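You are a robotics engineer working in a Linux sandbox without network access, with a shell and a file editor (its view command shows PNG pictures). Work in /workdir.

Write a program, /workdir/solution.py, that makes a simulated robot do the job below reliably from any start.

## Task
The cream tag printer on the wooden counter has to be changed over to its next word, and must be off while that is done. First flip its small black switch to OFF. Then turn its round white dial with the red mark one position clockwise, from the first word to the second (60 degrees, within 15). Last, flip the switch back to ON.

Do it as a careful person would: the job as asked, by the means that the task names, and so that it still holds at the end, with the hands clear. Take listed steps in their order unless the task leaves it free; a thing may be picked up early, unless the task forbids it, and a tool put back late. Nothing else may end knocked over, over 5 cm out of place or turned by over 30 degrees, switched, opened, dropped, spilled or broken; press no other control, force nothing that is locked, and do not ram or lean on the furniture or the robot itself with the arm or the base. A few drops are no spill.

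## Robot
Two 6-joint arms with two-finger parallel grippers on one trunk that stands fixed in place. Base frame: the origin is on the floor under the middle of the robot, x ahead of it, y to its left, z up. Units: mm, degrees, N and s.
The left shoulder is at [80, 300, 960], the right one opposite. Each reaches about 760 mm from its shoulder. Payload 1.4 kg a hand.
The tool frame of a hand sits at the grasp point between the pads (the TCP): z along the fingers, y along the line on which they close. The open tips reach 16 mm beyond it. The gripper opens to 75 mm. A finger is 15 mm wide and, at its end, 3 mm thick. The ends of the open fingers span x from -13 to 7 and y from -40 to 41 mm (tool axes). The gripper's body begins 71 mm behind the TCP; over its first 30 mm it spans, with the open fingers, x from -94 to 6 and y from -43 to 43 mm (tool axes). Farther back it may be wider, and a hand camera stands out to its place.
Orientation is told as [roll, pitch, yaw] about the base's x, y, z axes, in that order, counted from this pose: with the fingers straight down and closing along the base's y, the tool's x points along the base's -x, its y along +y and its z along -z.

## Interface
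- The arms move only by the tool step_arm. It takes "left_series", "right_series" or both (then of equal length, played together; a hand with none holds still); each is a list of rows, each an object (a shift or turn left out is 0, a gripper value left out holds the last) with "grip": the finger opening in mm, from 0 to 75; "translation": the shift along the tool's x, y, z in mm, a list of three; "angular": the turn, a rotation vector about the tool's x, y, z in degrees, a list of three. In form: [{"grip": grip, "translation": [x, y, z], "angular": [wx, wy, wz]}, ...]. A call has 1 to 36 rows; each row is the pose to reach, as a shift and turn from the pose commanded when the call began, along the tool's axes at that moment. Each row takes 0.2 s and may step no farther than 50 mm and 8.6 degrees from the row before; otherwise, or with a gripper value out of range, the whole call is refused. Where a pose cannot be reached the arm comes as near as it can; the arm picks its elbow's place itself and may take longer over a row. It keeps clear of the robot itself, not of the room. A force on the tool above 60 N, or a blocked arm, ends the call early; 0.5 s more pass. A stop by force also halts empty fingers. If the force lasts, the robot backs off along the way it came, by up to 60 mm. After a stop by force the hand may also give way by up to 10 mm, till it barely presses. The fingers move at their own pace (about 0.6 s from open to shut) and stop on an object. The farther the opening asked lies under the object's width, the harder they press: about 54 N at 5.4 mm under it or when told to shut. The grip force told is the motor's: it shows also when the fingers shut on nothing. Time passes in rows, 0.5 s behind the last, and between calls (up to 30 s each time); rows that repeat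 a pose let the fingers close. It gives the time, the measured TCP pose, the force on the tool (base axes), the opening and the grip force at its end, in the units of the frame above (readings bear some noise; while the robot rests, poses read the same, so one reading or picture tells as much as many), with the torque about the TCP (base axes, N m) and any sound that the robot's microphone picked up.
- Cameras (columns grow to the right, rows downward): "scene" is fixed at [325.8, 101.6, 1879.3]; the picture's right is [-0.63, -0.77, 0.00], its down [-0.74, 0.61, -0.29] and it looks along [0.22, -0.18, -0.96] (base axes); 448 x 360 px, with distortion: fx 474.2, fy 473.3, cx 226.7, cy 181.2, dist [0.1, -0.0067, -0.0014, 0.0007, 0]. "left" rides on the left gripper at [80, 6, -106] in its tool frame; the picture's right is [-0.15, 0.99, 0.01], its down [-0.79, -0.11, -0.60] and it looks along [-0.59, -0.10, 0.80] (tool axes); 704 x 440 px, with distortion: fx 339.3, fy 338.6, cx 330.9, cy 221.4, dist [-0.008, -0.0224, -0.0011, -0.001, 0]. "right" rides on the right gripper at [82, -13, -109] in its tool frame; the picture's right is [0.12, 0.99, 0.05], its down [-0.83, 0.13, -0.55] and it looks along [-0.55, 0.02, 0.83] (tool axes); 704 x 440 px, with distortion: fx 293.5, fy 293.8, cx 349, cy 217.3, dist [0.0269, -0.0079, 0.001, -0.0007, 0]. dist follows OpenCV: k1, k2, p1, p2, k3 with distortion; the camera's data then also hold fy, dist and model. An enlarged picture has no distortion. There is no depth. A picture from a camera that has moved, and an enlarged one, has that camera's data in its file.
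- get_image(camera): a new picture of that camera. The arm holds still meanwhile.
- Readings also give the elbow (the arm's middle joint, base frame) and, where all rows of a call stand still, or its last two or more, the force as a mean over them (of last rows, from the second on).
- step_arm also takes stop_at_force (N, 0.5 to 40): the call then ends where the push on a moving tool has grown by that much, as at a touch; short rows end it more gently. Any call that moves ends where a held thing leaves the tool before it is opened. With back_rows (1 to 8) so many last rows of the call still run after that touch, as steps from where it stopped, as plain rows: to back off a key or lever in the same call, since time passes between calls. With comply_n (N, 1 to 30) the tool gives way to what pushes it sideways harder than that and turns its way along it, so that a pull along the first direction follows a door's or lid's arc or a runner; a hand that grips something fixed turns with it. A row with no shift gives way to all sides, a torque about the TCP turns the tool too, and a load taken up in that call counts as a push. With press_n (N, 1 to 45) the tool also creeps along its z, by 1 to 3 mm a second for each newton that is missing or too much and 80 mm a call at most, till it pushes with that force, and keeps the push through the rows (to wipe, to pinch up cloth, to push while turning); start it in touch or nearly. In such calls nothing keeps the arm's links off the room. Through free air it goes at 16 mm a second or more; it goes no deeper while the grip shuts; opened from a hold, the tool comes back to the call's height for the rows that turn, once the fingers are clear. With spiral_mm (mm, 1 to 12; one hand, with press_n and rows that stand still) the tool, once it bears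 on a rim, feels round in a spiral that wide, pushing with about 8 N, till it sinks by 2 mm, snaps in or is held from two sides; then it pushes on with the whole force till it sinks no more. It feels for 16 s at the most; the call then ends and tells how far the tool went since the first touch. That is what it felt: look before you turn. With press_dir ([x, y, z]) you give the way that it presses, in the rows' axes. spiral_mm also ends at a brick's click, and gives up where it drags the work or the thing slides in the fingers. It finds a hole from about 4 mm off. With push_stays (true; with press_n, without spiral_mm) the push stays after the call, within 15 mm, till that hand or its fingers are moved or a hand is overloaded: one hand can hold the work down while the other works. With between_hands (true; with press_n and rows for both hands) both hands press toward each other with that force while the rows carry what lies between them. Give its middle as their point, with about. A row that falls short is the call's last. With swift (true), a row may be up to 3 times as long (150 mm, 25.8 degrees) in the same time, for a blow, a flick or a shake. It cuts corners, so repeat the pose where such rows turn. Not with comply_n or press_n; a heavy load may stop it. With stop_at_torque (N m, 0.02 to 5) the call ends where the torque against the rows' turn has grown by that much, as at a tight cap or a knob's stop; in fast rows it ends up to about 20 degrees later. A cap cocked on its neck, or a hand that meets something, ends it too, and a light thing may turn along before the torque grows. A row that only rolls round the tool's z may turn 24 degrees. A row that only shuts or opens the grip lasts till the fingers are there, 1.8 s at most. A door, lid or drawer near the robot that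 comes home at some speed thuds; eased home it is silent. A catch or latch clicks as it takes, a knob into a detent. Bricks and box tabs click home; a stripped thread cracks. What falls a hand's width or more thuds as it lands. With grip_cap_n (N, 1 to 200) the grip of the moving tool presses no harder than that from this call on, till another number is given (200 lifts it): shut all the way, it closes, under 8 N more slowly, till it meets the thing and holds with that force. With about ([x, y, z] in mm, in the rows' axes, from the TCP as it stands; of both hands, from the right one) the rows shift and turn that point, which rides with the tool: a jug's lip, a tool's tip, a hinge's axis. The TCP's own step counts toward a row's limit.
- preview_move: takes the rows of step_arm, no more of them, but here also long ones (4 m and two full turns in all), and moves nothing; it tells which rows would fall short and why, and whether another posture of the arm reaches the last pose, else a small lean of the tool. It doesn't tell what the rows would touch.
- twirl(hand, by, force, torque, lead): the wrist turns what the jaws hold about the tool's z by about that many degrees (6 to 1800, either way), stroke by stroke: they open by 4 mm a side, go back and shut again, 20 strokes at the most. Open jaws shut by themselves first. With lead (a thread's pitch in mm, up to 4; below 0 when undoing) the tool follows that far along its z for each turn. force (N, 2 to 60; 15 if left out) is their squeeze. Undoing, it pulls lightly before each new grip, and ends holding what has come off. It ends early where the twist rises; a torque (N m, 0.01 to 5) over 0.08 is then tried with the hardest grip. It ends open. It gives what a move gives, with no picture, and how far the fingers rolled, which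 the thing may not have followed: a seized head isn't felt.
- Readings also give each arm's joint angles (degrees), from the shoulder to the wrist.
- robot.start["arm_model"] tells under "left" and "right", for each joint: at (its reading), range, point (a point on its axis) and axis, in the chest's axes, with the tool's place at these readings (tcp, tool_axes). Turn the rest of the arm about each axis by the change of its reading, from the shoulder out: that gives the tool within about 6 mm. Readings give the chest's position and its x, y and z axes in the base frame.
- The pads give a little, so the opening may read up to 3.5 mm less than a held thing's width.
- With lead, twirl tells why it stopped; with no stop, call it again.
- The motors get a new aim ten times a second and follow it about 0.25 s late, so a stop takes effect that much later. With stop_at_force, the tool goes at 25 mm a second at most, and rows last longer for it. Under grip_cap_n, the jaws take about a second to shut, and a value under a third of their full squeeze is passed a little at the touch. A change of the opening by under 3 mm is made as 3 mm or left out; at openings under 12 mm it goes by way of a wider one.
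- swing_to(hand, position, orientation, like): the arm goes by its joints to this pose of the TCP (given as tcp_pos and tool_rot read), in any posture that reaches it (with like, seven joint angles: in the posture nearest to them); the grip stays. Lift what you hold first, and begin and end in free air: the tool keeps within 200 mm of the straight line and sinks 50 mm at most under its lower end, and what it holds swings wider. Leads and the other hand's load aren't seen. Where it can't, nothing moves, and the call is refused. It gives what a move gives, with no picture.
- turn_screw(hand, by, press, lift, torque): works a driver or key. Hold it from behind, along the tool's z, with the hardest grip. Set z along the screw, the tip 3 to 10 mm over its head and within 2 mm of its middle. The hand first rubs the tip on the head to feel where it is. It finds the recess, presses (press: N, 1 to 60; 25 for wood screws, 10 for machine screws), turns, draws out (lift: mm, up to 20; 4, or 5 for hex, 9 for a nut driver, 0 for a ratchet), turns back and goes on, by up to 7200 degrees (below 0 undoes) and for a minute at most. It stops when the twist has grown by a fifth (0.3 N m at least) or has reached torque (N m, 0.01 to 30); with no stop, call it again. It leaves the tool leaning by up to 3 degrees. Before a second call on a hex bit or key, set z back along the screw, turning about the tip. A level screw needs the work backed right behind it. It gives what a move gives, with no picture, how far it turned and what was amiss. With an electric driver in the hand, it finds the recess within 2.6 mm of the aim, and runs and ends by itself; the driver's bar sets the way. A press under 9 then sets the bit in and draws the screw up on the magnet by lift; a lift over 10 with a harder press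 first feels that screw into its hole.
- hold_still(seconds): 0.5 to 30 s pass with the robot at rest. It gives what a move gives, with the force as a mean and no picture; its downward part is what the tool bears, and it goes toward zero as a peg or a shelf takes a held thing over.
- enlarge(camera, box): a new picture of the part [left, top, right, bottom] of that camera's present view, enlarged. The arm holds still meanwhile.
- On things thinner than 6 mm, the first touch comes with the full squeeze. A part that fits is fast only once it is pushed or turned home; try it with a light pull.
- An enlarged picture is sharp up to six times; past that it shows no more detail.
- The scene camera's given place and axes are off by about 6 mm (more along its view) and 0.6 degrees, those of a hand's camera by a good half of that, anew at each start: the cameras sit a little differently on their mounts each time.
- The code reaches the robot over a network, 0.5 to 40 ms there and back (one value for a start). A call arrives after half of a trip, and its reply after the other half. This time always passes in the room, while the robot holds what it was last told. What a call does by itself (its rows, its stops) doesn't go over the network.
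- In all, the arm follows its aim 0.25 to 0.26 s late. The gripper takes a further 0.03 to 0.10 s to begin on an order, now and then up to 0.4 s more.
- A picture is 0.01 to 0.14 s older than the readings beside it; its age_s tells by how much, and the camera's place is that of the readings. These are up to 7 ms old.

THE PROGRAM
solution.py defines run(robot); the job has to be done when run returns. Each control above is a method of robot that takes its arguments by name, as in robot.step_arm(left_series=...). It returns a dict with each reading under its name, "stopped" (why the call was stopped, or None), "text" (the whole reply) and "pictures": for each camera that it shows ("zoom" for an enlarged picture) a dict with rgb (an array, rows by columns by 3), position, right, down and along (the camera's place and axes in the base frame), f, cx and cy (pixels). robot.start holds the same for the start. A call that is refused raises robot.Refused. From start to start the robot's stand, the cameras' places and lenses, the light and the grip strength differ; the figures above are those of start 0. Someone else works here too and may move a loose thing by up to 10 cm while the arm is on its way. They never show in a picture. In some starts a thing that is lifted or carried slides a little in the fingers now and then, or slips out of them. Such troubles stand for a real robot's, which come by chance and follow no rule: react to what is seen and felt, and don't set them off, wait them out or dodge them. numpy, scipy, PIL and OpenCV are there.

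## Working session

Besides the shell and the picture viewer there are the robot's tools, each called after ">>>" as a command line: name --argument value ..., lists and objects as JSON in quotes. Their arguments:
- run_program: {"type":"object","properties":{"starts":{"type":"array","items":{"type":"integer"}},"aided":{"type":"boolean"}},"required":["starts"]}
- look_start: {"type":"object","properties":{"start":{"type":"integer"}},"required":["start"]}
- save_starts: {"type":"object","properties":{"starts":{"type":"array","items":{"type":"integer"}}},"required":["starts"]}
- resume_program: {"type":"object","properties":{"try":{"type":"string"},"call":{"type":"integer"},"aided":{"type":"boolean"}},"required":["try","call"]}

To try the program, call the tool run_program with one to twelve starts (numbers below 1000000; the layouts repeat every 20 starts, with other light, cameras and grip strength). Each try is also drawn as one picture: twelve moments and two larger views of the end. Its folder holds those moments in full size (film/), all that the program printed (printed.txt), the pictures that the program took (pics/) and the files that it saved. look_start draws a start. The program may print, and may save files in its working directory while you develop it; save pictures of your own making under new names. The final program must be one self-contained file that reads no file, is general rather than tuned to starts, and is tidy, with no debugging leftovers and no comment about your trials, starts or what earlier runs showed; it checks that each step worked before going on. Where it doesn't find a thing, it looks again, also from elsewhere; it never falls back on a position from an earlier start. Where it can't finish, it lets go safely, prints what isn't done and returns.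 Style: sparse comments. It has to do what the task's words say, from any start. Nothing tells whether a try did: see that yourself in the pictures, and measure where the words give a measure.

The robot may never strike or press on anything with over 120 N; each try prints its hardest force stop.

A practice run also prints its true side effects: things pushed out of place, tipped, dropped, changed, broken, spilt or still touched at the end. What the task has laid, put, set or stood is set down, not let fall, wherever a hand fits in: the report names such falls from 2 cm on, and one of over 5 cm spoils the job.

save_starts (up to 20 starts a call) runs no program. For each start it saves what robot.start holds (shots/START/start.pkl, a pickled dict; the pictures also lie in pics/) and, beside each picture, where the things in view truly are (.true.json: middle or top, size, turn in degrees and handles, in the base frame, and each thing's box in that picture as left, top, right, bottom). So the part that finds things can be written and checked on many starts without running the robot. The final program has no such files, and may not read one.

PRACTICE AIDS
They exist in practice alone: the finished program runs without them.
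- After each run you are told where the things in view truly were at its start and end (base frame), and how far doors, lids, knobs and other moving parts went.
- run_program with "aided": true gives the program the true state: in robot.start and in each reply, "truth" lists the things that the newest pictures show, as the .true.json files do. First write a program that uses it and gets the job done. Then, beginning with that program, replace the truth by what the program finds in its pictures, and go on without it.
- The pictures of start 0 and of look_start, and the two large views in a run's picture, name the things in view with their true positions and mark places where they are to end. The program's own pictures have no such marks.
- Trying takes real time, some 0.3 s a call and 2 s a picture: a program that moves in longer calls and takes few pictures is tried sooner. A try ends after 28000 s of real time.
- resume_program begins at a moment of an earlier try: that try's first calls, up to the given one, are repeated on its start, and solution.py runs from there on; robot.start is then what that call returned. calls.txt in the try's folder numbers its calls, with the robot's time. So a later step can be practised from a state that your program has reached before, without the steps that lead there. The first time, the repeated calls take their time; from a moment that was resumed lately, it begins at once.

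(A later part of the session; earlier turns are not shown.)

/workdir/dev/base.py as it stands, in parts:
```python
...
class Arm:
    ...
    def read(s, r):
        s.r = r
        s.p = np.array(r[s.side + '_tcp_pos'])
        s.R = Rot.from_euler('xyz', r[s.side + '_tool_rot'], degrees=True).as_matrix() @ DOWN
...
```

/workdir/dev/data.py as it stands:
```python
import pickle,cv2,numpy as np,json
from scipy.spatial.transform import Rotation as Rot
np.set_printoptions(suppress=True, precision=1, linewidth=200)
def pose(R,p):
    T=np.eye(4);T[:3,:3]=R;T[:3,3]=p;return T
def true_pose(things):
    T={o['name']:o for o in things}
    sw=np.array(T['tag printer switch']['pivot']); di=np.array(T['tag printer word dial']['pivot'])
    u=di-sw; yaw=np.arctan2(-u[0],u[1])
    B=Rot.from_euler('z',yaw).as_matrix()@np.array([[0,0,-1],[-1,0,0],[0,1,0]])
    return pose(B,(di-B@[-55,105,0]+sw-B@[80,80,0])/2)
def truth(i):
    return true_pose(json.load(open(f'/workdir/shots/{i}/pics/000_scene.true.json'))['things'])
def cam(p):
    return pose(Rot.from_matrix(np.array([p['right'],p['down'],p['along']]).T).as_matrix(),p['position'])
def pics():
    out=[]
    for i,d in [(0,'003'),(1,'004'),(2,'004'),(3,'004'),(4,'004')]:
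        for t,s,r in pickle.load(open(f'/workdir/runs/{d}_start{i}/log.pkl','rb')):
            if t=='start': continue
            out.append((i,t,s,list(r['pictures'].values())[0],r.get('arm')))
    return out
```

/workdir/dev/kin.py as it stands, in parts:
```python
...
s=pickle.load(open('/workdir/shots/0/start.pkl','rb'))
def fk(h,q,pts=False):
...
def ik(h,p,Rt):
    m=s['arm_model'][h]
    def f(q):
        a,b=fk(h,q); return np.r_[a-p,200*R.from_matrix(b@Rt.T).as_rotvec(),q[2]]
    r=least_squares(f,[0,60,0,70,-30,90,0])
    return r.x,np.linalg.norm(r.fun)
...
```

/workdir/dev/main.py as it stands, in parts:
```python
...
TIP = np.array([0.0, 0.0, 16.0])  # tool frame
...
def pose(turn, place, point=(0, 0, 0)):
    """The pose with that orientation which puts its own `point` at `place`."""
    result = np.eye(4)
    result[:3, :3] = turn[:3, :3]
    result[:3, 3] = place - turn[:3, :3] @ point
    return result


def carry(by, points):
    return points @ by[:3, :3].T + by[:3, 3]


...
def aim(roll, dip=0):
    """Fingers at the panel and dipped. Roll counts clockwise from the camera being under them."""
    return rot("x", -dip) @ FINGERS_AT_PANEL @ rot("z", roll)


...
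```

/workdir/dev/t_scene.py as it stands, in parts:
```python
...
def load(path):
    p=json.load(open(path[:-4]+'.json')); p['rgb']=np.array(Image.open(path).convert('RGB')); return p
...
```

```bash
cd /workdir && for s in 104 118; do echo == $s; sed -n 1,45p runs/009_start$s/trace.txt | cut -c1-170; done
```

```text
== 104
calib left 0.9770114942528736 [ 1.8  2.6 -2. ]
calib right 0.9895833333333334 [-2.1  2.4 -6.1]
scene [703.4 -29.1 971.9] 0.83
  1.9 r cmd [  -1.    -0.8 -120. ] at [ 398.5 -300.  1004. ] lag [0.7 0.3 0.3] 0.3 F [-6.2, -0.3, -3.0] Mx 0.01 w 75.0 j6 -0.3 
  6.0 r cmd [-60.1 -30.8 -39.3] at [ 460.3 -331.3 1046.6] lag [-1.1  1.6 -2.3] 0.5 F [0.7, -0.6, -1.8] Mx -0.03 w 75.0 j6 89.7 
  8.4 r cmd [-236.3  -59.6  -60.7] at [ 31.4 135.4 146.2] lag [-1.5 -4.5 -1.7] 0.4 F [-4.4, -2.7, 0.4] Mx 0.04 w 75.0 j6 101.0 
      LOOK 0.86 at [ 20.5 112.5 150.4] jump [-10.9 -22.9   4.1] [-2.2 -2.1  4. ] lever 25 0.83 word True 0.57 dial None
 10.9 r cmd [ 58.7  -8.  -61. ] at [78.  99.7 92.7] lag [ 0.9  0.7 -3.3] 0.6 F [-3.3, 0.7, 2.5] Mx 0.0 w 0.0 j6 99.1 
      LOOK 0.92 at [74.7 99.3 93.1] jump [-3.3 -0.4  0.4] [-0.6 -0.1 -0.8] lever 25 0.82 word True 0.39 dial None
 12.0 r cmd [  5.2   5.1 -22. ] at [ 81.2 106.6  70.5] lag [-0.3 -0.7 -2.9] 0.4 F [-5.1, 0.0, 0.9] Mx -0.01 w 0.0 j6 97.6 
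 12.9 r cmd [ -1.2  -2.1 -14.5] at [ 79.3 108.8  56.1] lag [ 0.2 -4.3 -3.1] 0.9 F [-5.4, 0.5, 0.7] Mx 0.02 w 0.0 j6 97.2 
 13.8 r cmd [  0.7  -4.2 -12.1] at [ 78.9 104.8  43.2] lag [ 1.3 -4.1 -2.3] 0.9 F [-5.7, 0.0, 1.0] Mx 0.04 w 0.0 j6 97.2 
      LOOK 0.82 at [ 78.1 104.7  43. ] jump [-0.8 -0.1 -0.2] [ 0.   0.1 -0.2] lever 25 0.81 word True 0.33 dial None
 14.7 r cmd [ 1.9  0.1 -7. ] at [ 80.4 105.2  36.1] lag [ 0.8 -4.3 -2.4] 1.0 F [-6.2, 0.1, 1.1] Mx 0.06 w 0.0 j6 97.1 
      LOOK 0.84 at [ 80.4 105.3  35.9] jump [-0.   0.1 -0.1] [-0.  -0.1 -0. ] lever 25 0.8 word True 0.3 dial None
 15.7 r cmd [-0.4 -0.6 -8.3] at [ 80.  106.6  27.5] lag [ 0.9 -5.9 -2.2] 0.9 F [-3.8, -0.1, 1.1] Mx 0.04 w 0.0 j6 96.6 
 16.7 r cmd [ 0.1 -1.9 -8.1] at [ 79.8 102.9  20.2] lag [ 1.2 -3.9 -3. ] 0.6 F [-5.6, -1.4, 0.6] Mx 0.03 w 0.0 j6 96.6 
 17.8 r cmd [ 0.2  1.8 -9.2] at [ 80.2 105.3   9.5] lag [ 0.9 -4.2 -1.6] 0.7 F [-6.1, -0.7, 1.4] Mx 0.05 w 0.0 j6 96.5 
      LOOK 0.81 at [ 79.8 106.3  10. ] jump [-0.5  1.   0.5] [-0.2  0.2  0.2] lever 25 0.84 word True 0.28 dial None
 18.6 r cmd [ 0.4 -6.   1.8] at [ 79.8 102.9  10.2] lag [ 1.1 -6.8 -0.2] 0.4 F [0.3, -0.6, 1.8] Mx 0.02 w 0.0 j6 96.5 
 19.4 r cmd [ 0.5 -6.   2.1] at [79.6 98.1 11.3] lag [ 1.5 -8.   0.5] 0.4 F [1.0, 0.1, 2.5] Mx -0.02 w 0.0 j6 96.5 
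 20.1 r cmd [ 0.6 -5.9  1.4] at [79.5 97.  10.9] lag [  1.8 -12.6   1.8] 1.2 F [-1.0, -0.3, 3.1] Mx 0.0 w 0.0 j6 96.5 
 20.9 r cmd [ 0.6 -5.7  2. ] at [79.5 96.9 11.3] lag [  2.1 -18.3   3.2] 2.4 F [-0.5, 0.4, 2.4] Mx -0.05 w 0.0 j6 96.7 
 21.6 r cmd [ 0.5 -5.7  1.9] at [79.2 97.  12.1] lag [  2.5 -24.2   4.3] 3.7 F [1.1, -0.4, 0.9] Mx 0.0 w 0.0 j6 97.1 
 22.3 r cmd [ 0.6 -5.8  1.5] at [79.7 96.6 12.3] lag [  2.6 -29.6   5.7] 5.1 F [4.1, 1.2, 1.2] Mx -0.01 w 0.0 j6 97.1 
 23.2 r cmd [ 0.2 -5.8  1.7] at [79.5 96.5 12.4] lag [  2.8 -35.2   7.4] 6.3 F [2.7, 1.1, 0.0] Mx 0.01 w 0.0 j6 97.1 
 23.9 r cmd [ 0.3 -5.9  2. ] at [79.2 96.  12.3] lag [  3.3 -40.5   9.9] 7.5 F [4.8, 0.8, 2.2] Mx 0.0 w 0.0 j6 97.0 
 24.6 r cmd [ 0.6 -6.   2.6] at [79.1 95.8 12.8] lag [  4.  -46.1  12.3] 8.7 F [4.9, 1.4, 1.7] Mx 0.04 w 0.0 j6 96.8 
 25.4 r cmd [ 0.6 -6.   2.4] at [78.8 95.2 13.7] lag [  5.  -51.3  14.4] 9.6 F [6.7, 1.0, 2.8] Mx 0.04 w 0.0 j6 96.6 
 26.1 r cmd [ 0.9 -6.   1.5] at [78.6 95.2 14.4] lag [  6.1 -57.1  15.7] 10.8 F [9.8, 0.9, 1.7] Mx -0.04 w 0.0 j6 96.8 
 26.8 r cmd [ 1.  -5.9  0.6] at [81.2 94.8 14.6] lag [  4.8 -62.4  16.9] 11.6 F [5.9, 1.4, 0.9] Mx -0.07 w 0.0 j6 96.8 
 27.6 r cmd [-1.4 -5.9  0.4] at [79.4 94.1 15.3] lag [  5.3 -67.6  17.5] 12.3 F [5.6, 0.8, 4.1] Mx 0.01 w 0.0 j6 96.8 
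 28.3 r cmd [ 0.3 -5.9 -0.3] at [79.6 93.6 15.3] lag [  5.6 -73.   18. ] 13.0 F [-0.3, 0.9, 4.6] Mx -0.03 w 0.0 j6 96.8 
 29.0 r cmd [ 0.1 -5.9 -0.4] at [79.5 93.1 15.2] lag [  6.  -78.3  18.7] 13.5 F [0.8, -0.3, 6.4] Mx 0.0 w 0.0 j6 96.8 
 29.8 r cmd [ 0.2 -5.9 -0.3] at [80.  92.6 15.1] lag [  5.9 -83.7  19.5] 14.2 F [-0.2, -0.7, 7.7] Mx -0.08 w 0.0 j6 96.9 
 30.5 r cmd [-0.3 -5.9 -0.3] at [80.4 92.3 14.8] lag [  5.4 -89.2  20.5] 14.9 F [-2.2, 0.6, 9.2] Mx -0.03 w 0.0 j6 96.8 
 31.2 r cmd [-0.8 -5.9 -0.1] at [79.7 91.9 14.9] lag [  5.5 -94.7  21.4] 15.8 F [-6.0, -0.7, 9.6] Mx -0.04 w 0.0 j6 96.8 
 32.1 r cmd [-0.2 -5.9 -0.3] at [78.9 91.2 15. ] lag [  6.4 -99.8  22.2] 16.6 F [-12.3, -3.0, 10.1] Mx -0.02 w 0.0 j6 96.8 
 32.9 r cmd [ 0.6 -5.9 -0.5] at [80.9 91.2 13.7] lag [   5.3 -105.5   24.2] 17.7 F [-11.1, -2.2, 9.9] Mx -0.07 w 0.0 j6 96.8 
 35.0 r cmd [  2.4 107.8   5.2] at [79.8 98.1 13.8] lag [ 0.9 -6.7  1.6] 1.3 F [0.1, 0.4, 0.3] Mx 0.01 w 0.0 j6 97.1 
 36.6 r cmd [-1.4 19.4 53.6] at [ 80.2 100.5  68.5] lag [-0.3  7.3  1.8] 1.3 F [7.7, 1.0, -2.2] Mx -0.04 w 0.0 j6 97.4 
      LOOK 0.87 at [84.1 98.4 66.7] jump [ 3.9 -2.2 -1.8] [ 0.2 -0.4 -0.1] lever 25 0.8 word True 0.35 dial None
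 38.6 r cmd [-1.4 41.5 58.9] at [ 85.  142.1 127.6] lag [-1.1  1.3  2.4] 0.4 F [6.5, 1.6, -0.3] Mx 0.0 w 0.0 j6 97.9 
 40.6 r cmd [178.5  14.5  58. ] at [253.3 149.1 197.5] lag [1.5 1.9 2.8] 0.9 F [1.3, 1.7, 0.0] Mx 0.08 w 75.0 j6 90.2 
scene [703.5 -29.2 971.6] 0.83
== 118
calib left 1.0 [-1.3  2.3  2.7]
calib right 0.9466666666666667 [-1.5  3.3 -0.4]
scene [716.  123.3 976.8] 0.78
  2.2 r cmd [   1.7    0.6 -120. ] at [ 392.1 -301.  1007.4] lag [ 1.6  1.1 -3.3] 0.3 F [-5.6, 0.5, -3.2] Mx 0.0 w 74.9 j6 -0.3 
  6.4 r cmd [-59.4 -29.9 -41. ] at [ 454.1 -332.5 1048.1] lag [-0.4  2.6 -4. ] 0.4 F [-0.5, -1.0, 2.5] Mx -0.02 w 74.9 j6 89.8 
  9.5 r cmd [-364.1  -60.7  -91.7] at [ 32.5 131.7 145.7] lag [-2.5 -0.7 -1.2] 0.5 F [-5.3, -6.3, -1.7] Mx 0.02 w 74.9 j6 101.5 
      LOOK 0.86 at [ 36.1 126.  160.8] jump [ 3.6 -5.7 15.1] [ 2.1  1.1 -1.1] lever 25 0.8 word True 0.56 dial None
 11.8 r cmd [ 45.  -20.4 -68.7] at [ 76.3 108.1  92.3] lag [ 1.2 -3.9 -2.5] 0.9 F [-5.5, -2.5, 0.1] Mx 0.03 w 0.0 j6 99.2 
      LOOK 0.91 at [ 77.9 109.5  95.2] jump [1.7 1.4 2.9] [0.1 0.1 0.1] lever 25 0.79 word True 0.43 dial None
 13.1 r cmd [  2.1  -3.4 -24.3] at [ 81.3 106.3  70.1] lag [-0.  -5.1 -1.5] 0.8 F [-6.0, -3.4, 0.6] Mx 0.07 w 0.0 j6 98.2 
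 14.0 r cmd [ -1.2  -0.6 -14.1] at [ 78.1 106.   56.8] lag [ 2.  -6.1 -2.3] 0.8 F [-5.8, -3.6, 0.9] Mx 0.05 w 0.0 j6 98.0 
 15.0 r cmd [  2.   -0.4 -12.8] at [ 80.3 105.   44.6] lag [ 1.7 -6.  -2.9] 1.0 F [-8.3, -4.3, 0.2] Mx 0.06 w 0.0 j6 97.9 
      LOOK 0.85 at [ 83.2 105.   44.3] jump [ 2.9 -0.  -0.3] [0.1 0.1 0.1] lever 25 0.78 word True 0.37 dial None
 15.9 r cmd [-3.2  0.6 -8.3] at [ 80.3 104.4  36.5] lag [ 1.3 -5.4 -3.4] 0.8 F [-5.6, -3.6, -0.3] Mx -0.03 w 0.0 j6 97.9 
      LOOK 0.83 at [ 80.3 104.3  36.6] jump [-0.1 -0.   0.1] [-0.  -0.3 -0.1] lever 25 0.77 word True 0.36 dial None
 16.9 r cmd [-0.2  1.1 -8.9] at [ 78.8 105.   27.6] lag [ 2.5 -5.5 -3.3] 0.6 F [-9.0, -4.2, -0.6] Mx 0.04 w 0.0 j6 97.9 
 17.9 r cmd [ 1.3  0.3 -8.3] at [ 80.1 103.8  19.4] lag [ 2.5 -4.4 -3.4] 0.5 F [-4.8, -2.2, 1.2] Mx 0.03 w 0.0 j6 97.5 
 18.8 r cmd [-0.   1.6 -8.3] at [ 81.5 108.1  10.1] lag [ 0.9 -7.4 -2.4] 0.7 F [0.7, 2.4, 0.2] Mx 0.01 w 0.0 j6 97.1 
      LOOK 0.9 at [ 82.5 107.7  10.7] jump [ 1.  -0.4  0.6] [ 0.  -0.3  0.1] lever 25 0.85 word True 0.34 dial None
 19.7 r cmd [-2.5 -2.5  0.3] at [ 81.7 104.2  10.5] lag [-0.7 -6.6 -1.9] 0.5 F [-10.8, -5.4, -0.1] Mx -0.02 w 0.0 j6 97.1 
 20.4 r cmd [-1.6  0.7  0.5] at [ 80.7 104.6  10.6] lag [-1.3 -6.3 -1.5] 0.5 F [-8.8, -4.4, 0.3] Mx 0.0 w 0.0 j6 97.2 
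      LOOK 0.89 at [ 82.3 104.8  10. ] jump [ 1.6  0.2 -0.6] [ 0.  0. -0.] lever 25 0.84 word True 0.32 dial None
 21.4 r cmd [-2.4 -6.   1.2] at [ 81.3 103.9   9.9] lag [ -2.7 -11.3   0.1] 0.7 F [6.5, 3.9, 1.5] Mx -0.1 w 0.0 j6 97.7 
 22.2 r cmd [-1.5 -6.   1.8] at [80.3 98.1 11.9] lag [ -3.  -11.5   0.2] 0.9 F [0.3, -0.4, 1.7] Mx -0.04 w 0.0 j6 97.6 
 22.9 r cmd [-0.5 -6.   0.3] at [79.5 95.7 11.8] lag [ -2.4 -14.9   0.9] 1.4 F [0.8, -0.7, 2.6] Mx 0.02 w 0.0 j6 97.4 
 23.7 r cmd [ 0.4 -5.9  0.9] at [79.4 95.4 11.8] lag [ -1.7 -20.5   2.1] 2.1 F [-0.1, -0.6, 2.7] Mx -0.03 w 0.0 j6 97.3 
 24.4 r cmd [ 0.5 -5.9  1.3] at [79.6 95.4 11.8] lag [ -1.3 -26.2   3.9] 3.0 F [-1.8, -0.7, 2.8] Mx -0.08 w 0.0 j6 97.4 
 25.2 r cmd [ 0.2 -5.9  1.7] at [80.  95.2 12. ] lag [ -1.3 -31.6   6. ] 4.4 F [3.6, 1.6, 2.1] Mx 0.03 w 0.0 j6 97.6 
 25.9 r cmd [-0.3 -5.9  2. ] at [79.4 94.8 12.4] lag [ -0.7 -36.8   8.2] 6.0 F [5.4, 2.2, 3.2] Mx -0.03 w 0.0 j6 97.6 
 26.7 r cmd [ 0.2 -5.9  2. ] at [79.4 94.4 12.5] lag [ -0.1 -42.   10.9] 7.6 F [-1.8, -2.1, 2.0] Mx 0.05 w 0.0 j6 97.7 
 27.4 r cmd [ 0.1 -6.   2.3] at [79.  94.2 12.6] lag [  0.9 -47.4  13.9] 9.0 F [1.3, -0.4, 2.9] Mx -0.04 w 0.0 j6 97.6 
 28.2 r cmd [ 0.4 -6.2  2.5] at [79.4 94.6 13.4] lag [  1.5 -53.4  16.6] 10.3 F [10.1, 4.5, 2.1] Mx -0.03 w 0.0 j6 97.6 
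 28.9 r cmd [-0.  -6.1  1.6] at [79.5 93.3 13.1] lag [  2.1 -57.9  19.6] 11.1 F [2.6, -0.7, 2.8] Mx 0.07 w 0.0 j6 97.7 
 29.6 r cmd [-0.1 -6.3  1.7] at [79.2 93.3 13.4] lag [  2.9 -63.7  22.2] 12.0 F [8.6, 3.2, 3.3] Mx -0.01 w 0.0 j6 97.7 
 30.4 r cmd [ 0.  -6.3  1.3] at [79.6 93.1 15.1] lag [  3.4 -69.2  23.1] 12.9 F [5.1, 0.2, 3.5] Mx 0.01 w 0.0 j6 97.7 
 31.1 r cmd [-0.3 -5.8 -0.4] at [79.6 92.6 14.9] lag [  3.8 -74.6  24.3] 13.5 F [1.4, 0.4, 3.3] Mx 0.01 w 0.0 j6 97.6 
 31.9 r cmd [-0.4 -5.9 -0.3] at [79.4 92.8 15.3] lag [  4.5 -80.5  25. ] 14.5 F [10.0, 4.2, 5.1] Mx -0.01 w 0.0 j6 97.4 
 32.6 r cmd [-0.2 -5.8 -0.7] at [79.6 92.5 15.4] lag [  4.9 -85.9  25.6] 15.2 F [0.4, -1.8, 4.0] Mx 0.0 w 0.0 j6 97.4 
 33.4 r cmd [-0.4 -5.7 -0.9] at [79.5 92.2 15.3] lag [  5.4 -91.6  26.4] 15.5 F [-1.5, -1.9, 5.5] Mx -0.01 w 0.0 j6 97.5 
 34.1 r cmd [-0.4 -5.9 -0.9] at [79.3 92.  15.4] lag [  6.2 -97.3  27. ] 15.8 F [1.1, 0.2, 6.9] Mx -0.02 w 0.0 j6 97.5 
 34.9 r cmd [-0.2 -5.9 -1. ] at [79.3 91.9 15.5] lag [   6.9 -103.    27.5] 16.5 F [2.1, 0.1, 8.0] Mx -0.07 w 0.0 j6 97.5 
 35.6 r cmd [-0.2 -5.8 -1.2] at [79.  91.3 15.4] lag [   8.  -108.1   28.2] 17.6 F [-1.2, -2.3, 6.6] Mx -0.08 w 0.0 j6 97.5 
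 37.8 r cmd [ 12.8 110.3  10.4] at [80.6 96.5 14.3] lag [-1.5 -4.7  3.3] 1.8 F [1.8, 0.6, -0.2] Mx 0.0 w 0.0 j6 98.0 
 39.3 r cmd [ 2.1 12.  53.1] at [82.7 97.6 66. ] lag [-2.2  8.6  4. ] 1.0 F [8.2, 4.6, -1.5] Mx -0.08 w 0.0 j6 98.5 
      LOOK 0.9 at [82.2 97.  64.7] jump [-0.5 -0.6 -1.3] [0.1 0.4 0.2] lever 25 0.77 word True 0.4 dial None
```

```bash
cd /workdir && cat > dev/strokes.py <<'EOF'
import re,sys,numpy as np
for d in sys.argv[1:]:
    L=open(d+'/trace.txt').read().split('\n'); out=[];cur=[]
    for l in L:
        m=re.match(r'\s*([\d.]+) r cmd \[(.*?)\] at \[(.*?)\] lag \[(.*?)\] ([\d.]+) F \[(.*?)\]',l)
        if m and float(m[3].split()[2])<25:
            cur.append((np.array(m[3].split(),float),np.array(m[4].split(),float),float(m[5]),eval(m[6]),'click' in l))
        elif 'LOOK' not in l and cur:
            k=max(cur,key=lambda c:abs(c[1][1]))
            out.append(f"[lag {k[1][1]:.0f} ang {k[2]} y {k[0][1]} z {k[0][2]} Fz {k[3][2]} {'CLICK' if any(c[4] for c in cur) else '-'}]");cur=[]
    print(d[-8:],*out)
EOF
python dev/strokes.py runs/006* runs/009*; echo; grep -n "" runs/009_start133/trace.txt | sed -n 75,112p | cut -c1-170
```

```text
6_start0 [lag -27 ang 3.6 y 90.4 z 13.3 Fz 1.4 CLICK] [lag 32 ang 4.7 y 102.2 z 15.1 Fz -3.3 CLICK]
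6_start1 [lag -36 ang 5.9 y 93.0 z 13.0 Fz 3.4 CLICK] [lag 39 ang 5.6 y 105.8 z 16.9 Fz -2.9 CLICK]
6_start3 [lag -26 ang 3.9 y 90.4 z 13.3 Fz 2.3 CLICK] [lag 32 ang 4.7 y 100.4 z 15.5 Fz -4.0 CLICK]
start104 [lag -106 ang 17.7 y 91.2 z 13.7 Fz 9.9 -] [lag -107 ang 18.1 y 89.8 z 14.7 Fz 8.0 -] [lag -108 ang 17.7 y 89.7 z 14.1 Fz 9.8 -] [lag -106 ang 18.2 y 89.1 z 14.6 Fz 11.1 -]
start110 [lag -34 ang 5.7 y 92.8 z 13.1 Fz 2.5 CLICK] [lag 48 ang 7.5 y 102.5 z 16.1 Fz -5.0 CLICK]
start112 [lag -29 ang 4.6 y 88.7 z 14.3 Fz 0.7 CLICK] [lag 37 ang 5.5 y 102.8 z 16.9 Fz -4.0 CLICK]
start114 [lag -46 ang 8.5 y 93.7 z 12.7 Fz 0.2 CLICK]
start116 [lag -35 ang 5.1 y 91.8 z 12.6 Fz 3.8 CLICK] [lag 33 ang 4.4 y 99.3 z 14.5 Fz -2.5 CLICK]
start117 [lag -107 ang 17.2 y 90.0 z 14.5 Fz 9.6 -] [lag -69 ang 12.4 y 86.5 z 16.2 Fz 3.5 CLICK] [lag 93 ang 14.7 y 104.0 z 16.3 Fz -8.5 -] [lag 94 ang 14.7 y 102.3 z 15.7 Fz -8.0 -] [lag 93 ang 14.9 y 103.1 z 16.0 Fz -5.8 -] [lag 94 ang 14.5 y 102.7 z 16.0 Fz -9.1 -]
start118 [lag -108 ang 17.6 y 91.3 z 15.4 Fz 6.6 -] [lag -108 ang 17.8 y 91.2 z 14.6 Fz 7.0 -] [lag -108 ang 18.0 y 91.3 z 14.5 Fz 8.0 -] [lag -108 ang 18.3 y 90.7 z 14.2 Fz 6.6 -]
start127 [lag -53 ang 9.6 y 89.9 z 14.7 Fz 3.0 CLICK] [lag 94 ang 14.9 y 103.8 z 14.9 Fz -5.0 -] [lag 93 ang 14.3 y 104.0 z 15.8 Fz -8.8 -] [lag 93 ang 15.0 y 104.6 z 15.4 Fz -7.5 -] [lag 93 ang 15.0 y 104.2 z 14.8 Fz -7.1 -]
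start131 [lag -41 ang 7.1 y 94.0 z 12.8 Fz 2.1 CLICK] [lag 90 ang 13.1 y 101.9 z 15.1 Fz -6.0 CLICK]
start133 [lag -57 ang 9.7 y 92.5 z 13.8 Fz 3.8 CLICK] [lag 93 ang 13.7 y 103.8 z 15.4 Fz -7.4 -] [lag 90 ang 14.7 y 106.4 z 14.8 Fz -5.8 -] [lag 95 ang 14.4 y 102.2 z 15.1 Fz -7.4 -] [lag 94 ang 14.4 y 102.5 z 15.3 Fz -8.0 -]
start135 [lag -46 ang 8.3 y 92.5 z 13.1 Fz 1.9 CLICK] [lag 83 ang 12.9 y 102.3 z 16.2 Fz -6.2 CLICK]
start139 [lag -68 ang 12.7 y 91.3 z 14.0 Fz 4.8 CLICK] [lag 95 ang 15.2 y 103.6 z 15.5 Fz -10.8 -] [lag 93 ang 15.2 y 103.5 z 15.3 Fz -9.1 -] [lag 94 ang 14.9 y 103.2 z 16.0 Fz -7.4 -] [lag 91 ang 14.9 y 104.9 z 15.3 Fz -7.6 -]

75: 82.8 r cmd [ 0.3  0.  -9.3] at [81.3 88.3 10.7] lag [-0.6 -7.9 -2.5] 0.8 F [-5.9, -2.1, 1.7] Mx 0.08 w 59.7 j6 93.7 
76:      LOOK 0.86 at [81.7 88.1 10.6] jump [ 0.4 -0.2 -0.1] [-0.2 -0.1 -0.1] lever -25 0.81 word False 0.95 dial None
77: 83.7 r cmd [-2.   5.9  0.9] at [80.  88.6 10. ] lag [-0.5 -2.5 -1. ] 0.5 F [-2.0, -0.8, -0.1] Mx 0.0 w 59.7 j6 94.0 
78: 84.4 r cmd [-0.3  5.9  2. ] at [79.7 86.6 10.1] lag [0.  5.3 1. ] 0.5 F [3.7, 2.3, -0.4] Mx -0.02 w 59.7 j6 94.0 
79: 85.2 r cmd [0.1 5.8 2.4] at [79.7 85.9 11.9] lag [ 0.5 11.8  1.7] 1.2 F [9.6, 5.7, -3.9] Mx -0.07 w 59.7 j6 93.9 
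80: 85.9 r cmd [0.  5.8 1. ] at [80.1 91.1 13.4] lag [ 0.4 12.4  1.3] 1.5 F [4.0, 3.1, -1.8] Mx -0.01 w 59.7 j6 93.9 
81: 86.6 r cmd [-0.5  5.9  0. ] at [80.  97.5 13.3] lag [ 0.3 12.1  1.5] 1.1 F [5.2, 3.0, -2.9] Mx 0.04 w 59.7 j6 93.9 
82: 87.4 r cmd [-0.7  6.   0.4] at [81.1 97.9 13.1] lag [-0.8 17.6  2.4] 1.4 F [9.2, 4.7, -5.0] Mx 0.15 w 59.7 j6 93.8 
83: 88.1 r cmd [-1.6  5.9  1.1] at [79.8 98.1 14.5] lag [-0.2 23.1  2.4] 2.6 F [4.5, 2.4, -4.4] Mx 0.05 w 59.7 j6 93.9 
84: 88.8 r cmd [0.  5.8 0.3] at [80.3 98.3 14.6] lag [-0.1 28.6  2.9] 4.0 F [5.4, 3.9, -3.5] Mx 0.0 w 59.7 j6 93.8 
85: 89.6 r cmd [-0.5  5.7  0.6] at [79.9 98.7 15.3] lag [ 0.3 33.9  3.2] 5.2 F [6.0, 2.4, -3.2] Mx 0.03 w 59.7 j6 93.6 
86: 90.3 r cmd [-0.3  5.8  0.3] at [79.6 99.2 15.6] lag [ 0.9 39.2  3.6] 6.2 F [6.7, 3.0, -2.2] Mx 0.03 w 59.7 j6 93.5 
87: 91.0 r cmd [-0.1  5.9 -0.1] at [80.1 99.5 16. ] lag [ 1.  44.7  3.7] 6.9 F [7.0, 3.8, -5.4] Mx -0.02 w 59.7 j6 93.8 
88: 91.8 r cmd [-0.6  5.8 -0.6] at [80.2 99.9 16.1] lag [ 1.  50.3  3.6] 7.5 F [6.8, 4.2, -4.1] Mx -0.05 w 59.7 j6 93.8 
89: 92.5 r cmd [-0.9  5.7 -0.8] at [ 80.4 100.   16. ] lag [ 0.7 56.   3.7] 8.1 F [5.0, 3.0, -5.2] Mx 0.01 w 60.1 j6 93.9 
90: 93.2 r cmd [-1.1  5.7 -0.7] at [ 80.3 100.2  15.7] lag [ 0.6 61.6  4. ] 8.8 F [4.7, 2.1, -5.6] Mx 0.06 w 60.1 j6 93.8 
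91: 94.0 r cmd [-0.9  5.7 -0.5] at [ 80.1 101.2  15.9] lag [ 0.8 66.4  4.2] 9.7 F [5.3, 2.3, -6.9] Mx 0.09 w 60.1 j6 93.8 
92: 94.7 r cmd [-0.8  5.7 -0.8] at [ 80.  101.3  15.9] lag [ 1.  72.1  4.3] 10.5 F [3.5, 1.1, -6.8] Mx 0.05 w 60.1 j6 93.9 
93: 95.5 r cmd [-0.7  5.7 -0.8] at [ 80.2 101.6  15.8] lag [ 1.  77.6  4.6] 11.2 F [2.2, 1.8, -8.4] Mx 0.04 w 60.1 j6 93.8 
94: 96.2 r cmd [-1.   5.7 -0.8] at [ 80.2 101.9  16. ] lag [ 1.1 83.1  4.6] 12.1 F [1.9, 0.5, -7.9] Mx 0.07 w 60.1 j6 93.8 
95: 96.9 r cmd [-1.   5.6 -1.1] at [ 80.2 102.   16. ] lag [ 1.1 88.8  4.7] 13.0 F [-2.6, -1.4, -7.4] Mx 0.05 w 60.1 j6 93.7 
96: 97.7 r cmd [-1.   5.6 -1.1] at [ 80.3 103.8  15.4] lag [ 1.  92.9  5.3] 13.7 F [-3.1, -2.0, -7.4] Mx 0.09 w 60.1 j6 93.7 
97: 99.6 r cmd [ 17.8 -89.5  18. ] at [81.2 97.1 16.2] lag [-0.7  6.5  1.2] 1.0 F [2.7, 2.1, -1.6] Mx -0.03 w 59.7 j6 93.4 
98:101.1 r cmd [ 0.   5.8 52.4] at [81.8 96.3 68.5] lag [-0.2 10.5  1.5] 1.2 F [5.0, 3.2, 0.4] Mx -0.05 w 59.7 j6 93.3 
99:      LOOK 0.9 at [83.4 95.  67.5] jump [ 1.6 -1.3 -1. ] [0.6 0.3 0. ] lever -30 0.82 word False 0.95 dial None
100:103.0 r cmd [-3.2 35.5 60.3] at [ 82.2 136.  127. ] lag [1.2 4.  3. ] 0.2 F [4.9, 2.6, -2.1] Mx -0.01 w 59.7 j6 93.4 
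101:105.9 r cmd [303.9  42.8 139.7] at [396.1 152.6 254.6] lag [-0.3  0.4  2.6] 0.4 F [3.5, -0.1, -2.0] Mx 0.02 w 74.5 j6 90.2 
102:scene [720.2 139.5 985.8] 0.85
103:109.9 r cmd [-378.   -21.1 -104.6] at [ 31.7 141.7 145.2] lag [-1.7 -6.5 -1.2] 1.1 F [-5.6, -5.4, 2.0] Mx 0.15 w 74.5 j6 90.6 
104:      LOOK 0.82 at [ 21.7 131.1 141. ] jump [ -9.9 -10.5  -4.2] [ 0.4 -0.6  4.4] lever -30 0.78 word False 0.92 dial None
105:112.1 r cmd [ 59.6 -42.4 -49.8] at [79.6 81.5 91. ] lag [-0.9 -1.  -1.2] 0.8 F [-3.4, -0.5, 2.9] Mx -0.07 w 59.7 j6 93.2 
106:      LOOK 0.92 at [78.1 82.  91.6] jump [-1.5  0.5  0.6] [-0.5  0.1 -0.1] lever -30 0.83 word False 0.93 dial None
107:113.1 r cmd [  2.1   5.5 -20.4] at [79.3 92.  71.5] lag [-0.4 -5.8 -1.8] 0.8 F [-4.2, -2.0, 1.3] Mx -0.03 w 59.7 j6 94.2 
108:114.2 r cmd [  1.   -4.7 -15.5] at [80.  86.8 55.2] lag [-0.5 -5.5 -1. ] 1.0 F [-5.6, -2.0, 1.0] Mx 0.01 w 59.7 j6 94.2 
109:114.9 r cmd [  0.    0.4 -11.2] at [79.9 88.  44.2] lag [-0.3 -6.5 -1.2] 0.9 F [-8.8, -4.0, 3.3] Mx -0.02 w 59.7 j6 94.3 
110:      LOOK 0.81 at [80.7 88.4 44.2] jump [0.8 0.4 0. ] [-0.2 -0.1 -0.1] lever -30 0.8 word False 0.94 dial None
111:115.8 r cmd [-0.5 -1.3 -8.3] at [79.  86.4 36.1] lag [ 0.7 -5.9 -1.3] 0.8 F [-6.9, -3.9, 2.5] Mx -0.02 w 59.7 j6 94.3 
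112:      LOOK 0.82 at [78.9 86.3 35.9] jump [-0.1 -0.1 -0.2] [-0.1  0.1  0.1] lever -30 0.78 word False 0.94 dial None
```

```bash
cd /workdir && grep -n "" runs/009_start114/trace.txt | sed -n 30,62p | cut -c1-330; cat dev/kin.py
```

```text
30: 25.6 r cmd [-2.9 42.4 -4.9] at [80.9 77.8 20.2] lag [-1.3  4.8 -0.8] 0.3 F [0.0, -0.5, -0.1] Mx 0.0 w 0.0 j6 94.3  heard: click ('heard', 'click')
31: 27.2 r cmd [ 1.5  7.1 50.4] at [82.8 80.6 68.2] lag [-1.9  6.9  1.9] 1.1 F [4.7, -0.4, -2.5] Mx -0.02 w 0.0 j6 94.4 
32:      LOOK 0.88 at [86.4 80.1 67. ] jump [ 3.6 -0.6 -1.2] [0.1 0.2 0.1] lever -30 0.82 word False 0.96 dial None
33: 29.2 r cmd [ 1.5 39.7 60.1] at [ 87.2 124.3 127.1] lag [-0.8  0.8  2.9] 0.2 F [3.6, 0.4, -0.9] Mx -0.04 w 0.0 j6 95.2 
34: 31.1 r cmd [184.2  12.1  81.3] at [263.7 163.1 210.8] lag [1.7 0.8 1.6] 0.8 F [5.3, -0.3, -2.1] Mx -0.03 w 74.9 j6 89.6 
35:scene [695.1 -30.9 976.3] 0.68
36: 33.1 l cmd [  -0.2    1.  -120. ] at [ 397.   299.3 1007.6] lag [ 0.7  0.1 -2.8] 0.4 F [-6.9, -0.1, -3.4] Mx 0.01 w 74.9 j6 -0.3 
37: 37.3 l cmd [-59.8  31.  -39.6] at [ 458.   329.9 1048. ] lag [-0.3 -0.5 -3.2] 0.7 F [-0.9, 1.2, 4.5] Mx 0.03 w 74.9 j6 89.9 
38: 40.6 l cmd [403.9  54.1 -18.4] at [-12.6 138.8 156.9] lag [ 2.6 -3.7 -4. ] 0.7 F [-5.3, 4.8, 2.3] Mx 0.0 w 74.9 j6 101.3 
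39:      LOOK 0.86 at [ -7.3 119.5 154.8] jump [  5.3 -19.3  -2.1] [-2.1  0.6 -4.1] lever -30 0.84 word False 0.95 dial 0.1
40: 43.0 l cmd [-47.9 -15.2 -54.8] at [-51.5 102.5  98.8] lag [-1.2 -1.3 -2.7] 0.4 F [-2.9, 2.6, 2.4] Mx 0.08 w 74.9 j6 104.9 
41:      LOOK 0.89 at [-49.3 102.1  99.1] jump [ 2.2 -0.5  0.3] [-0.3  0.2  0.3] lever None 0 word None 0.0 dial 0.7
42: 44.0 l cmd [ -5.6   2.9 -19.1] at [-56.  106.6  79.2] lag [ 0.  -2.9 -2. ] 0.4 F [-4.7, 1.9, 2.3] Mx -0.01 w 74.9 j6 104.6 
43: 45.0 l cmd [  1.   -2.2 -14.2] at [-53.2 109.   66.5] lag [-1.7 -6.8 -3.6] 1.0 F [-5.1, 2.8, 1.5] Mx -0.07 w 74.9 j6 104.6 
44: 45.9 l cmd [ -1.9  -4.2 -13.4] at [-55.6 105.6  51.3] lag [-1.1 -7.3 -1.9] 1.0 F [-6.4, 3.7, 2.1] Mx -0.04 w 74.9 j6 104.6 
45:      LOOK 0.75 at [-55.1 105.2  51. ] jump [ 0.5 -0.3 -0.3] [ 0.2 -0.3  0.2] lever None 0 word None 0.0 dial 0.5
46: 46.7 l cmd [ 0.2 -0.4 -6. ] at [-54.7 105.   45.9] lag [-1.4 -7.4 -2.8] 0.9 F [-8.5, 5.7, 3.9] Mx -0.06 w 74.9 j6 104.6 
47:      LOOK 0.75 at [-54.9 104.7  46.5] jump [-0.3 -0.3  0.5] [ 0.1  0.1 -0.1] lever None 0 word None 0.0 dial 0.3
48: 47.9 l cmd [ -0.1  -0.  -11.1] at [-55.6 105.8  35.8] lag [-0.8 -8.1 -3.2] 1.0 F [-7.4, 4.6, 2.4] Mx -0.08 w 74.9 j6 104.6 
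49: 49.2 l cmd [  0.6  -1.1 -10.1] at [-54.7 102.7  27.1] lag [-1.2 -5.9 -4.6] 0.6 F [-5.1, 3.0, -0.2] Mx -0.01 w 74.9 j6 104.7 
50: 50.4 l cmd [ -0.2   2.  -11.1] at [-55.1 106.3  14.2] lag [-1.1 -7.2 -2.8] 0.5 F [-5.8, 2.7, 1.6] Mx -0.07 w 74.9 j6 104.7 
51:      LOOK 0.7 at [-64.5  86.4 -20.5] jump [ -9.4 -19.9 -34.8] [-7.9  0.3 -0.3] lever None 0 word None 0.0 dial -138.3
52: 53.3 l cmd [1.5 7.8 3.6] at [-63.6  84.8 -18.9] lag [-1.   1.6  0.5] 0.1 F [3.5, -2.8, -0.9] Mx 0.03 w 74.9 j6 104.7 
53: 54.4 l cmd [0. 0. 0.] at [-63.5  84.5 -18.9] lag [-1.1  1.9  0.5] 0.1 F [2.9, -1.7, -0.8] Mx 0.03 w 74.9 j6 104.7 
54: 56.3 l cmd [ 1.4 23.6 79.2] at [-63.   87.6  61.4] lag [-0.7  6.8  2.9] 0.9 F [4.9, -3.2, -2.0] Mx -0.03 w 74.9 j6 104.6 
55: 58.2 l cmd [ 2.7 51.8 65.7] at [-61.7 131.5 135.2] lag [-1.3  1.1  3.7] 0.4 F [4.3, -1.6, -2.4] Mx -0.02 w 74.9 j6 104.6 
56: 61.1 l cmd [-300.8  139.3  112.9] at [-410.8  133.4  218.3] lag [3.3 1.  1. ] 0.5 F [3.6, -0.7, -1.8] Mx -0.05 w 74.9 j6 90.5 
57:scene [695.4 -31.1 974.6] 0.67
58: 65.0 l cmd [404.7  52.4 -17. ] at [-12.3 141.  151.9] lag [ 2.3 -5.9  1. ] 0.6 F [-5.0, 4.2, 0.9] Mx -0.04 w 74.9 j6 101.3 
59:      LOOK 0.89 at [ -6.6 119.8 149.2] jump [  5.6 -21.2  -2.7] [-2.   0.7 -4.1] lever -30 0.85 word False 0.95 dial -0.0
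60: 67.3 l cmd [-49.  -15.1 -48.9] at [-52.3 101.2 103.8] lag [-0.6 -2.1 -2.7] 0.6 F [-6.6, 3.4, 2.2] Mx 0.09 w 74.9 j6 104.6 
61:      LOOK 0.89 at [-50.2 100.5 104.7] jump [ 2.1 -0.7  0.9] [-0.3  0.2  0.2] lever None 0 word None 0.0 dial 0.4
62: 68.5 l cmd [ -4.4   4.4 -24.7] at [-54.9 110.2  81.1] lag [-0.5 -7.2 -3.9] 0.4 F [-4.3, 2.1, 1.6] Mx -0.01 w 74.9 j6 105.0 
import numpy as np,pickle
from scipy.spatial.transform import Rotation as R
from scipy.optimize import least_squares
s=pickle.load(open('/workdir/shots/0/start.pkl','rb'))
def fk(h,q,pts=False):
    m=s['arm_model'][h]; T=np.eye(4); P=[]
    for i in range(7):
        a=np.array(m['axis'][i]);p=np.array(m['point'][i])
        P.append(T[:3,:3]@p+T[:3,3]+[0,0,960])
        r=R.from_rotvec(a*np.radians(q[i]-m['at'][i])).as_matrix()
        A=np.eye(4);A[:3,:3]=r;A[:3,3]=p-r@p;T=T@A
    p=T[:3,:3]@m['tcp']+T[:3,3]+[0,0,960]; Rt=T[:3,:3]@np.array(m['tool_axes']).T
    return (p,Rt,np.array(P)) if pts else (p,Rt)
def ik(h,p,Rt):
    m=s['arm_model'][h]
    def f(q):
        a,b=fk(h,q); return np.r_[a-p,200*R.from_matrix(b@Rt.T).as_rotvec(),q[2]]
    r=least_squares(f,[0,60,0,70,-30,90,0])
    return r.x,np.linalg.norm(r.fun)
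def ori(yaw,pitch,roll):
    B=np.array([[0,0,1],[0,1,0],[-1,0,0.]])
    return R.from_euler('ZYX',[yaw,pitch,roll],degrees=True).as_matrix()@B
if __name__=='__main__':
    np.set_printoptions(suppress=True,precision=0,linewidth=200)
    for h,p,o in [('right',[740,-85,950],(-3,0,90)),('right',[740,-85,950],(-3,0,-90)),('right',[700,11,950],(6,0,90)),('right',[700,11,950],(6,0,-90)),('right',[700,11,950],(20,10,-90)),('right',[700,11,950],(6,15,90)),
      ('left',[750,50,979],(-3,0,-110)),('left',[750,50,979],(-3,0,-40)),('left',[750,50,979],(-3,0,40)),('left',[750,50,979],(-3,0,110)),('left',[700,-37,979],(-5,0,-110)),('left',[700,-37,979],(-5,0,-40)),('left',[700,-37,979],(-5,0,100)),
      ('right',[560,-80,1000],(0,0,90)),('left',[560,80,1000],(0,0,-90))]:
        q,e=ik(h,np.array(p,float),ori(*o)); _,Rt,P=fk(h,q,True)
        print(h,p,o,q,round(e,1),'cam',p+Rt@[82,0,-108],'wr',P[4],P[5],P[6])
```

```bash
cd /workdir/dev && export OMP_NUM_THREADS=1 && python - <<'EOF'
from kin import *
import data,json
np.set_printoptions(suppress=True,precision=0,linewidth=200)
m=s['arm_model']['right']
for k in m: print(k,np.array(m[k]).round(2).tolist())
from main import aim,pose,TIP,carry
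for i in (1,4,10,16):
  T=data.truth(i)
  for dip in (-8,0,20,25):
    G=T@pose(aim(90,dip),[80,80,8],TIP)
    q,e=ik('right',G[:3,3],G[:3,:3]);p,Rt,P=fk('right',q,True)
    print(i,dip,q,round(e,1),[carry(np.linalg.inv(T),x) for x in P[3:]])
print(json.load(open('../shots/4/pics/000_scene.true.json')))
EOF
ls ../runs/009_start104/film; sed -n 1,30p ../runs/009_start104/calls.txt
```

```text
at [0.34, 26.78, 0.0, 93.36, 59.68, 89.56, -0.22]
range [[-148.0, 173.0], [-88.0, 118.0], [0.0, 0.0], [2.0, 175.0], [-88.0, 88.0], [2.0, 178.0], [-118.0, 118.0]]
point [[60.0, -300.0, -40.9], [80.0, -299.9, 0.0], [80.0, -299.9, 0.0], [199.0, -299.1, 235.7], [441.0, -297.7, 164.6], [480.7, -297.5, 90.7], [441.3, -297.4, 55.3]]
axis [[0.0, 0.0, 1.0], [-0.01, 1.0, 0.0], [0.0, 0.0, 0.0], [-0.01, 1.0, 0.0], [-0.01, 1.0, 0.0], [-1.0, -0.01, -0.0], [0.0, 0.01, -1.0]]
00_0s.png
01_12s.png
02_23s.png
03_41s.png
04_52s.png
05_62s.png
06_75s.png
07_87s.png
08_102s.png
09_116s.png
10_130s.png
11_145s.png
1 0.2 s get_image
2 1.9 s step_arm
3 6.0 s step_arm
4 8.4 s step_arm
5 8.4 s get_image
6 10.9 s step_arm
7 11.0 s get_image
8 12.0 s step_arm
9 12.9 s step_arm
10 13.8 s step_arm
11 13.9 s get_image
12 14.7 s step_arm
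13 14.7 s get_image
14 15.7 s step_arm
15 16.7 s step_arm
16 17.8 s step_arm
17 17.8 s get_image
18 18.6 s step_arm
19 19.4 s step_arm
20 20.1 s step_arm
21 20.9 s step_arm
22 21.6 s step_arm
23 22.3 s step_arm
24 23.2 s step_arm
25 23.9 s step_arm
26 24.6 s step_arm
27 25.4 s step_arm
28 26.1 s step_arm
29 26.8 s step_arm
30 27.6 s step_armTraceback (most recent call last):
  File "<stdin>", line 5, in <module>
numpy._core._exceptions._UFuncOutputCastingError: Cannot cast ufunc 'multiply' output from dtype('float64') to dtype('bool') with casting rule 'same_kind'
```

```bash
cd /workdir/dev && export OMP_NUM_THREADS=1 && python - <<'EOF'
from kin import *
import data,json
np.set_printoptions(suppress=True,precision=0,linewidth=200)
from main import aim,pose,TIP,carry
for i in (1,4,10,16):
  T=data.truth(i)
  for dip in (-8,0,20,25,30):
    G=T@pose(aim(90,dip),[80,80,8],TIP)
    q,e=ik('right',G[:3,3],G[:3,:3]);p,Rt,P=fk('right',q,True)
    print(i,dip,q,round(e,1),*[carry(np.linalg.inv(T),x) for x in P[3:]])
print(json.load(open('../shots/4/pics/000_scene.true.json')))
EOF
python - <<'EOF'
from PIL import Image
a=Image.open('/workdir/runs/009_start104/film/02_23s.png');print(a.size)
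b=Image.open('/workdir/runs/006_start0/film/'+sorted(__import__('os').listdir('/workdir/runs/006_start0/film'))[10])
im=Image.new('RGB',(1600,640));im.paste(a.resize((800,640)),(0,0));im.paste(b.resize((800,640)),(800,0));im.save('/tmp/a.png')
EOF
```

```text
1 -8 [ 20.  65.   0.  76. -60. 112.  87.] 0.0 [227. 196. 443.] [152.  44. 256.] [126.  94. 194.] [124.  60. 154.]
1 0 [ 20.  60.   0.  77. -47. 112.  90.] 0.0 [231. 219. 454.] [152.  80. 259.] [124. 120. 190.] [124.  80. 155.]
1 20 [ 19.  54.  -0.  67.  -9. 110.  98.] 0.0 [239. 243. 468.] [150. 169. 243.] [119. 179. 166.] [124. 130. 146.]
1 25 [ 19.  55.   0.  60.   2. 109.  99.] 0.0 [239. 239. 465.] [148. 190. 235.] [118. 192. 157.] [124. 142. 141.]
1 30 [ 19.  57.   0.  51.  13. 108. 101.] 0.0 [238. 230. 459.] [147. 210. 225.] [117. 205. 146.] [124. 154. 135.]
4 -8 [ 13.  53.   0. 103. -75. 108.  87.] 0.0 [193. 244. 404.] [146.  44. 258.] [126.  94. 194.] [124.  60. 154.]
4 0 [ 13.  47.  -0. 104. -62. 108.  90.] 0.0 [199. 267. 422.] [147.  80. 261.] [124. 120. 190.] [124.  80. 155.]
4 20 [ 12.  37.  -0.  97. -23. 106.  96.] 0.0 [210. 297. 453.] [145. 169. 245.] [120. 179. 166.] [124. 130. 146.]
4 25 [ 12.  37.  -0.  92. -13. 106.  97.] 0.0 [211. 298. 454.] [144. 190. 237.] [119. 193. 157.] [124. 142. 141.]
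4 30 [ 12.  37.  -0.  87.  -3. 105.  99.] 0.0 [212. 297. 453.] [143. 210. 226.] [118. 205. 146.] [124. 154. 135.]
10 -8 [ 26.  57.   0.  95. -71. 111.  87.] 0.0 [213. 232. 413.] [151.  44. 257.] [126.  94. 194.] [124.  60. 154.]
10 0 [ 26.  51.  -0.  97. -57. 112.  90.] 0.0 [219. 254. 428.] [152.  80. 259.] [124. 120. 190.] [124.  80. 155.]
10 20 [ 26.  42.   0.  88. -19. 110.  98.] 0.0 [231. 283. 453.] [149. 169. 244.] [119. 179. 166.] [124. 130. 146.]
10 25 [ 25.  42.  -0.  84.  -9. 109.  99.] 0.0 [232. 284. 454.] [148. 190. 235.] [118. 192. 157.] [124. 142. 141.]
10 30 [ 25.  43.   0.  78.   1. 108. 101.] 0.0 [232. 282. 451.] [146. 210. 225.] [117. 205. 146.] [124. 154. 135.]
16 -8 [ 28.  65.   0.  76. -60. 112.  87.] 0.0 [226. 198. 441.] [151.  44. 256.] [126.  94. 194.] [124.  60. 154.]
16 0 [ 28.  59.  -0.  78. -48. 112.  90.] 0.0 [230. 221. 453.] [152.  80. 259.] [124. 120. 190.] [124.  80. 155.]
16 20 [ 28.  53.   0.  68. -10. 110.  98.] 0.0 [238. 245. 467.] [149. 169. 243.] [119. 179. 166.] [124. 130. 146.]
16 25 [ 27.  54.  -0.  62.   1. 109.  99.] 0.0 [238. 242. 465.] [148. 190. 235.] [118. 192. 157.] [124. 142. 141.]
16 30 [ 27.  56.   0.  53.  13. 108. 101.] 0.0 [237. 234. 459.] [147. 210. 225.] [117. 205. 146.] [124. 154. 135.]
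{'time_s': 0.0, 'things': [{'name': 'tag printer switch', 'centre': [688.0, -171.0, 958.0], 'handles': [[681.0, -170.0, 962.0]], 'moves': 'turns', 'axis': [0.09, 1.0, 0.0], 'pivot': [699.0, -172.0, 953.0], 'now': 50.0, 'shut_open': [0.0, 50.0], 'box': [112, 157, 125, 166]}, {'name': 'tag printer word dial', 'centre': [699.0, -36.0, 978.0], 'handles': [[695.0, -36.0, 978.0]], 'moves': 'turns', 'axis': [1.0, -0.09, 0.0], 'pivot': [711.0, -37.0, 978.0], 'now': 0.0, 'shut_open': [0.0, 180.0], 'box': [97, 220, 114, 238]}, {'name': 'laundry scale zero button', 'centre': [573.0, 126.0, 912.0], 'handles': [[573.0, 126.0, 915.0]], 'moves': 'slides', 'axis': [0.0, 0.0, -1.0], 'now': -0.0, 'shut_open': [0.0, 3.0], 'box': [169, 316, 179, 326]}, {'name': 'laundry scale', 'centre': [677.0, 202.0, 893.0], 'size': [260.0, 270.0, 40.0], 'yaw': -95.0, 'tilt': 0, 'foot_top_z': [873.0, 913.0], 'box': [42, 285, 197, 364]}, {'name': 'creased tea towel', 'centre': [663.0, -461.0, 874.0], 'corners': [[513.0, -611.0, 874.0], [773.0, -644.0, 874.0], [804.0, -305.0, 874.0], [544.0, -273.0, 874.0]], 'top_z': 876.0, 'own_corners': [[544.0, -273.0, 874.0], [513.0, -611.0, 874.0], [773.0, -644.0, 874.0], [804.0, -305.0, 874.0]], 'lies_open': 1.0, 'box': [74, -20, 211, 128]}, {'name': 'tag printer print button', 'centre': [700.0, -120.0, 958.0], 'handles': [[697.0, -120.0, 958.0]], 'moves': 'slides', 'axis': [1.0, -0.09, 0.0], 'now': -0.0, 'shut_open': [0.0, 3.0], 'box': [107, 182, 113, 192]}, {'name': 'measuring jug', 'centre': [688.0, 542.0, 948.0], 'size': [158.0, 106.0, 149.0], 'yaw': 175.0, 'tilt': 0, 'foot_top_z': [873.0, 1022.0]}, {'name': 'tablet drawer', 'centre': [697.0, -84.0, 746.0], 'handles': [[478.0, -64.0, 782.0]], 'moves': 'slides', 'axis': [-1.0, 0.09, 0.0], 'now': 0.0, 'shut_open': [0.0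, 368.0], 'box': [212, 204, 229, 258]}, {'name': 'soap drawer', 'centre': [746.0, 469.0, 746.0], 'handles': [[528.0, 489.0, 782.0]], 'moves': 'slides', 'axis': [-1.0, 0.09, 0.0], 'now': 0.0, 'shut_open': [0.0, 368.0]}, {'name': 'tag printer', 'centre': [744.0, -96.0, 964.0], 'size': [230.0, 205.0, 182.0], 'yaw': -95.0, 'tilt': 0, 'foot_top_z': [873.0, 1055.0], 'box': [3, 125, 149, 265]}, {'name': 'rag drawer', 'centre': [647.0, -637.0, 746.0], 'handles': [[428.0, -617.0, 782.0]], 'moves': 'slides', 'axis': [-1.0, 0.09, 0.0], 'now': -0.0, 'shut_open': [0.0, 368.0], 'box': [234, -10, 249, 33]}]}
(640, 400)
```

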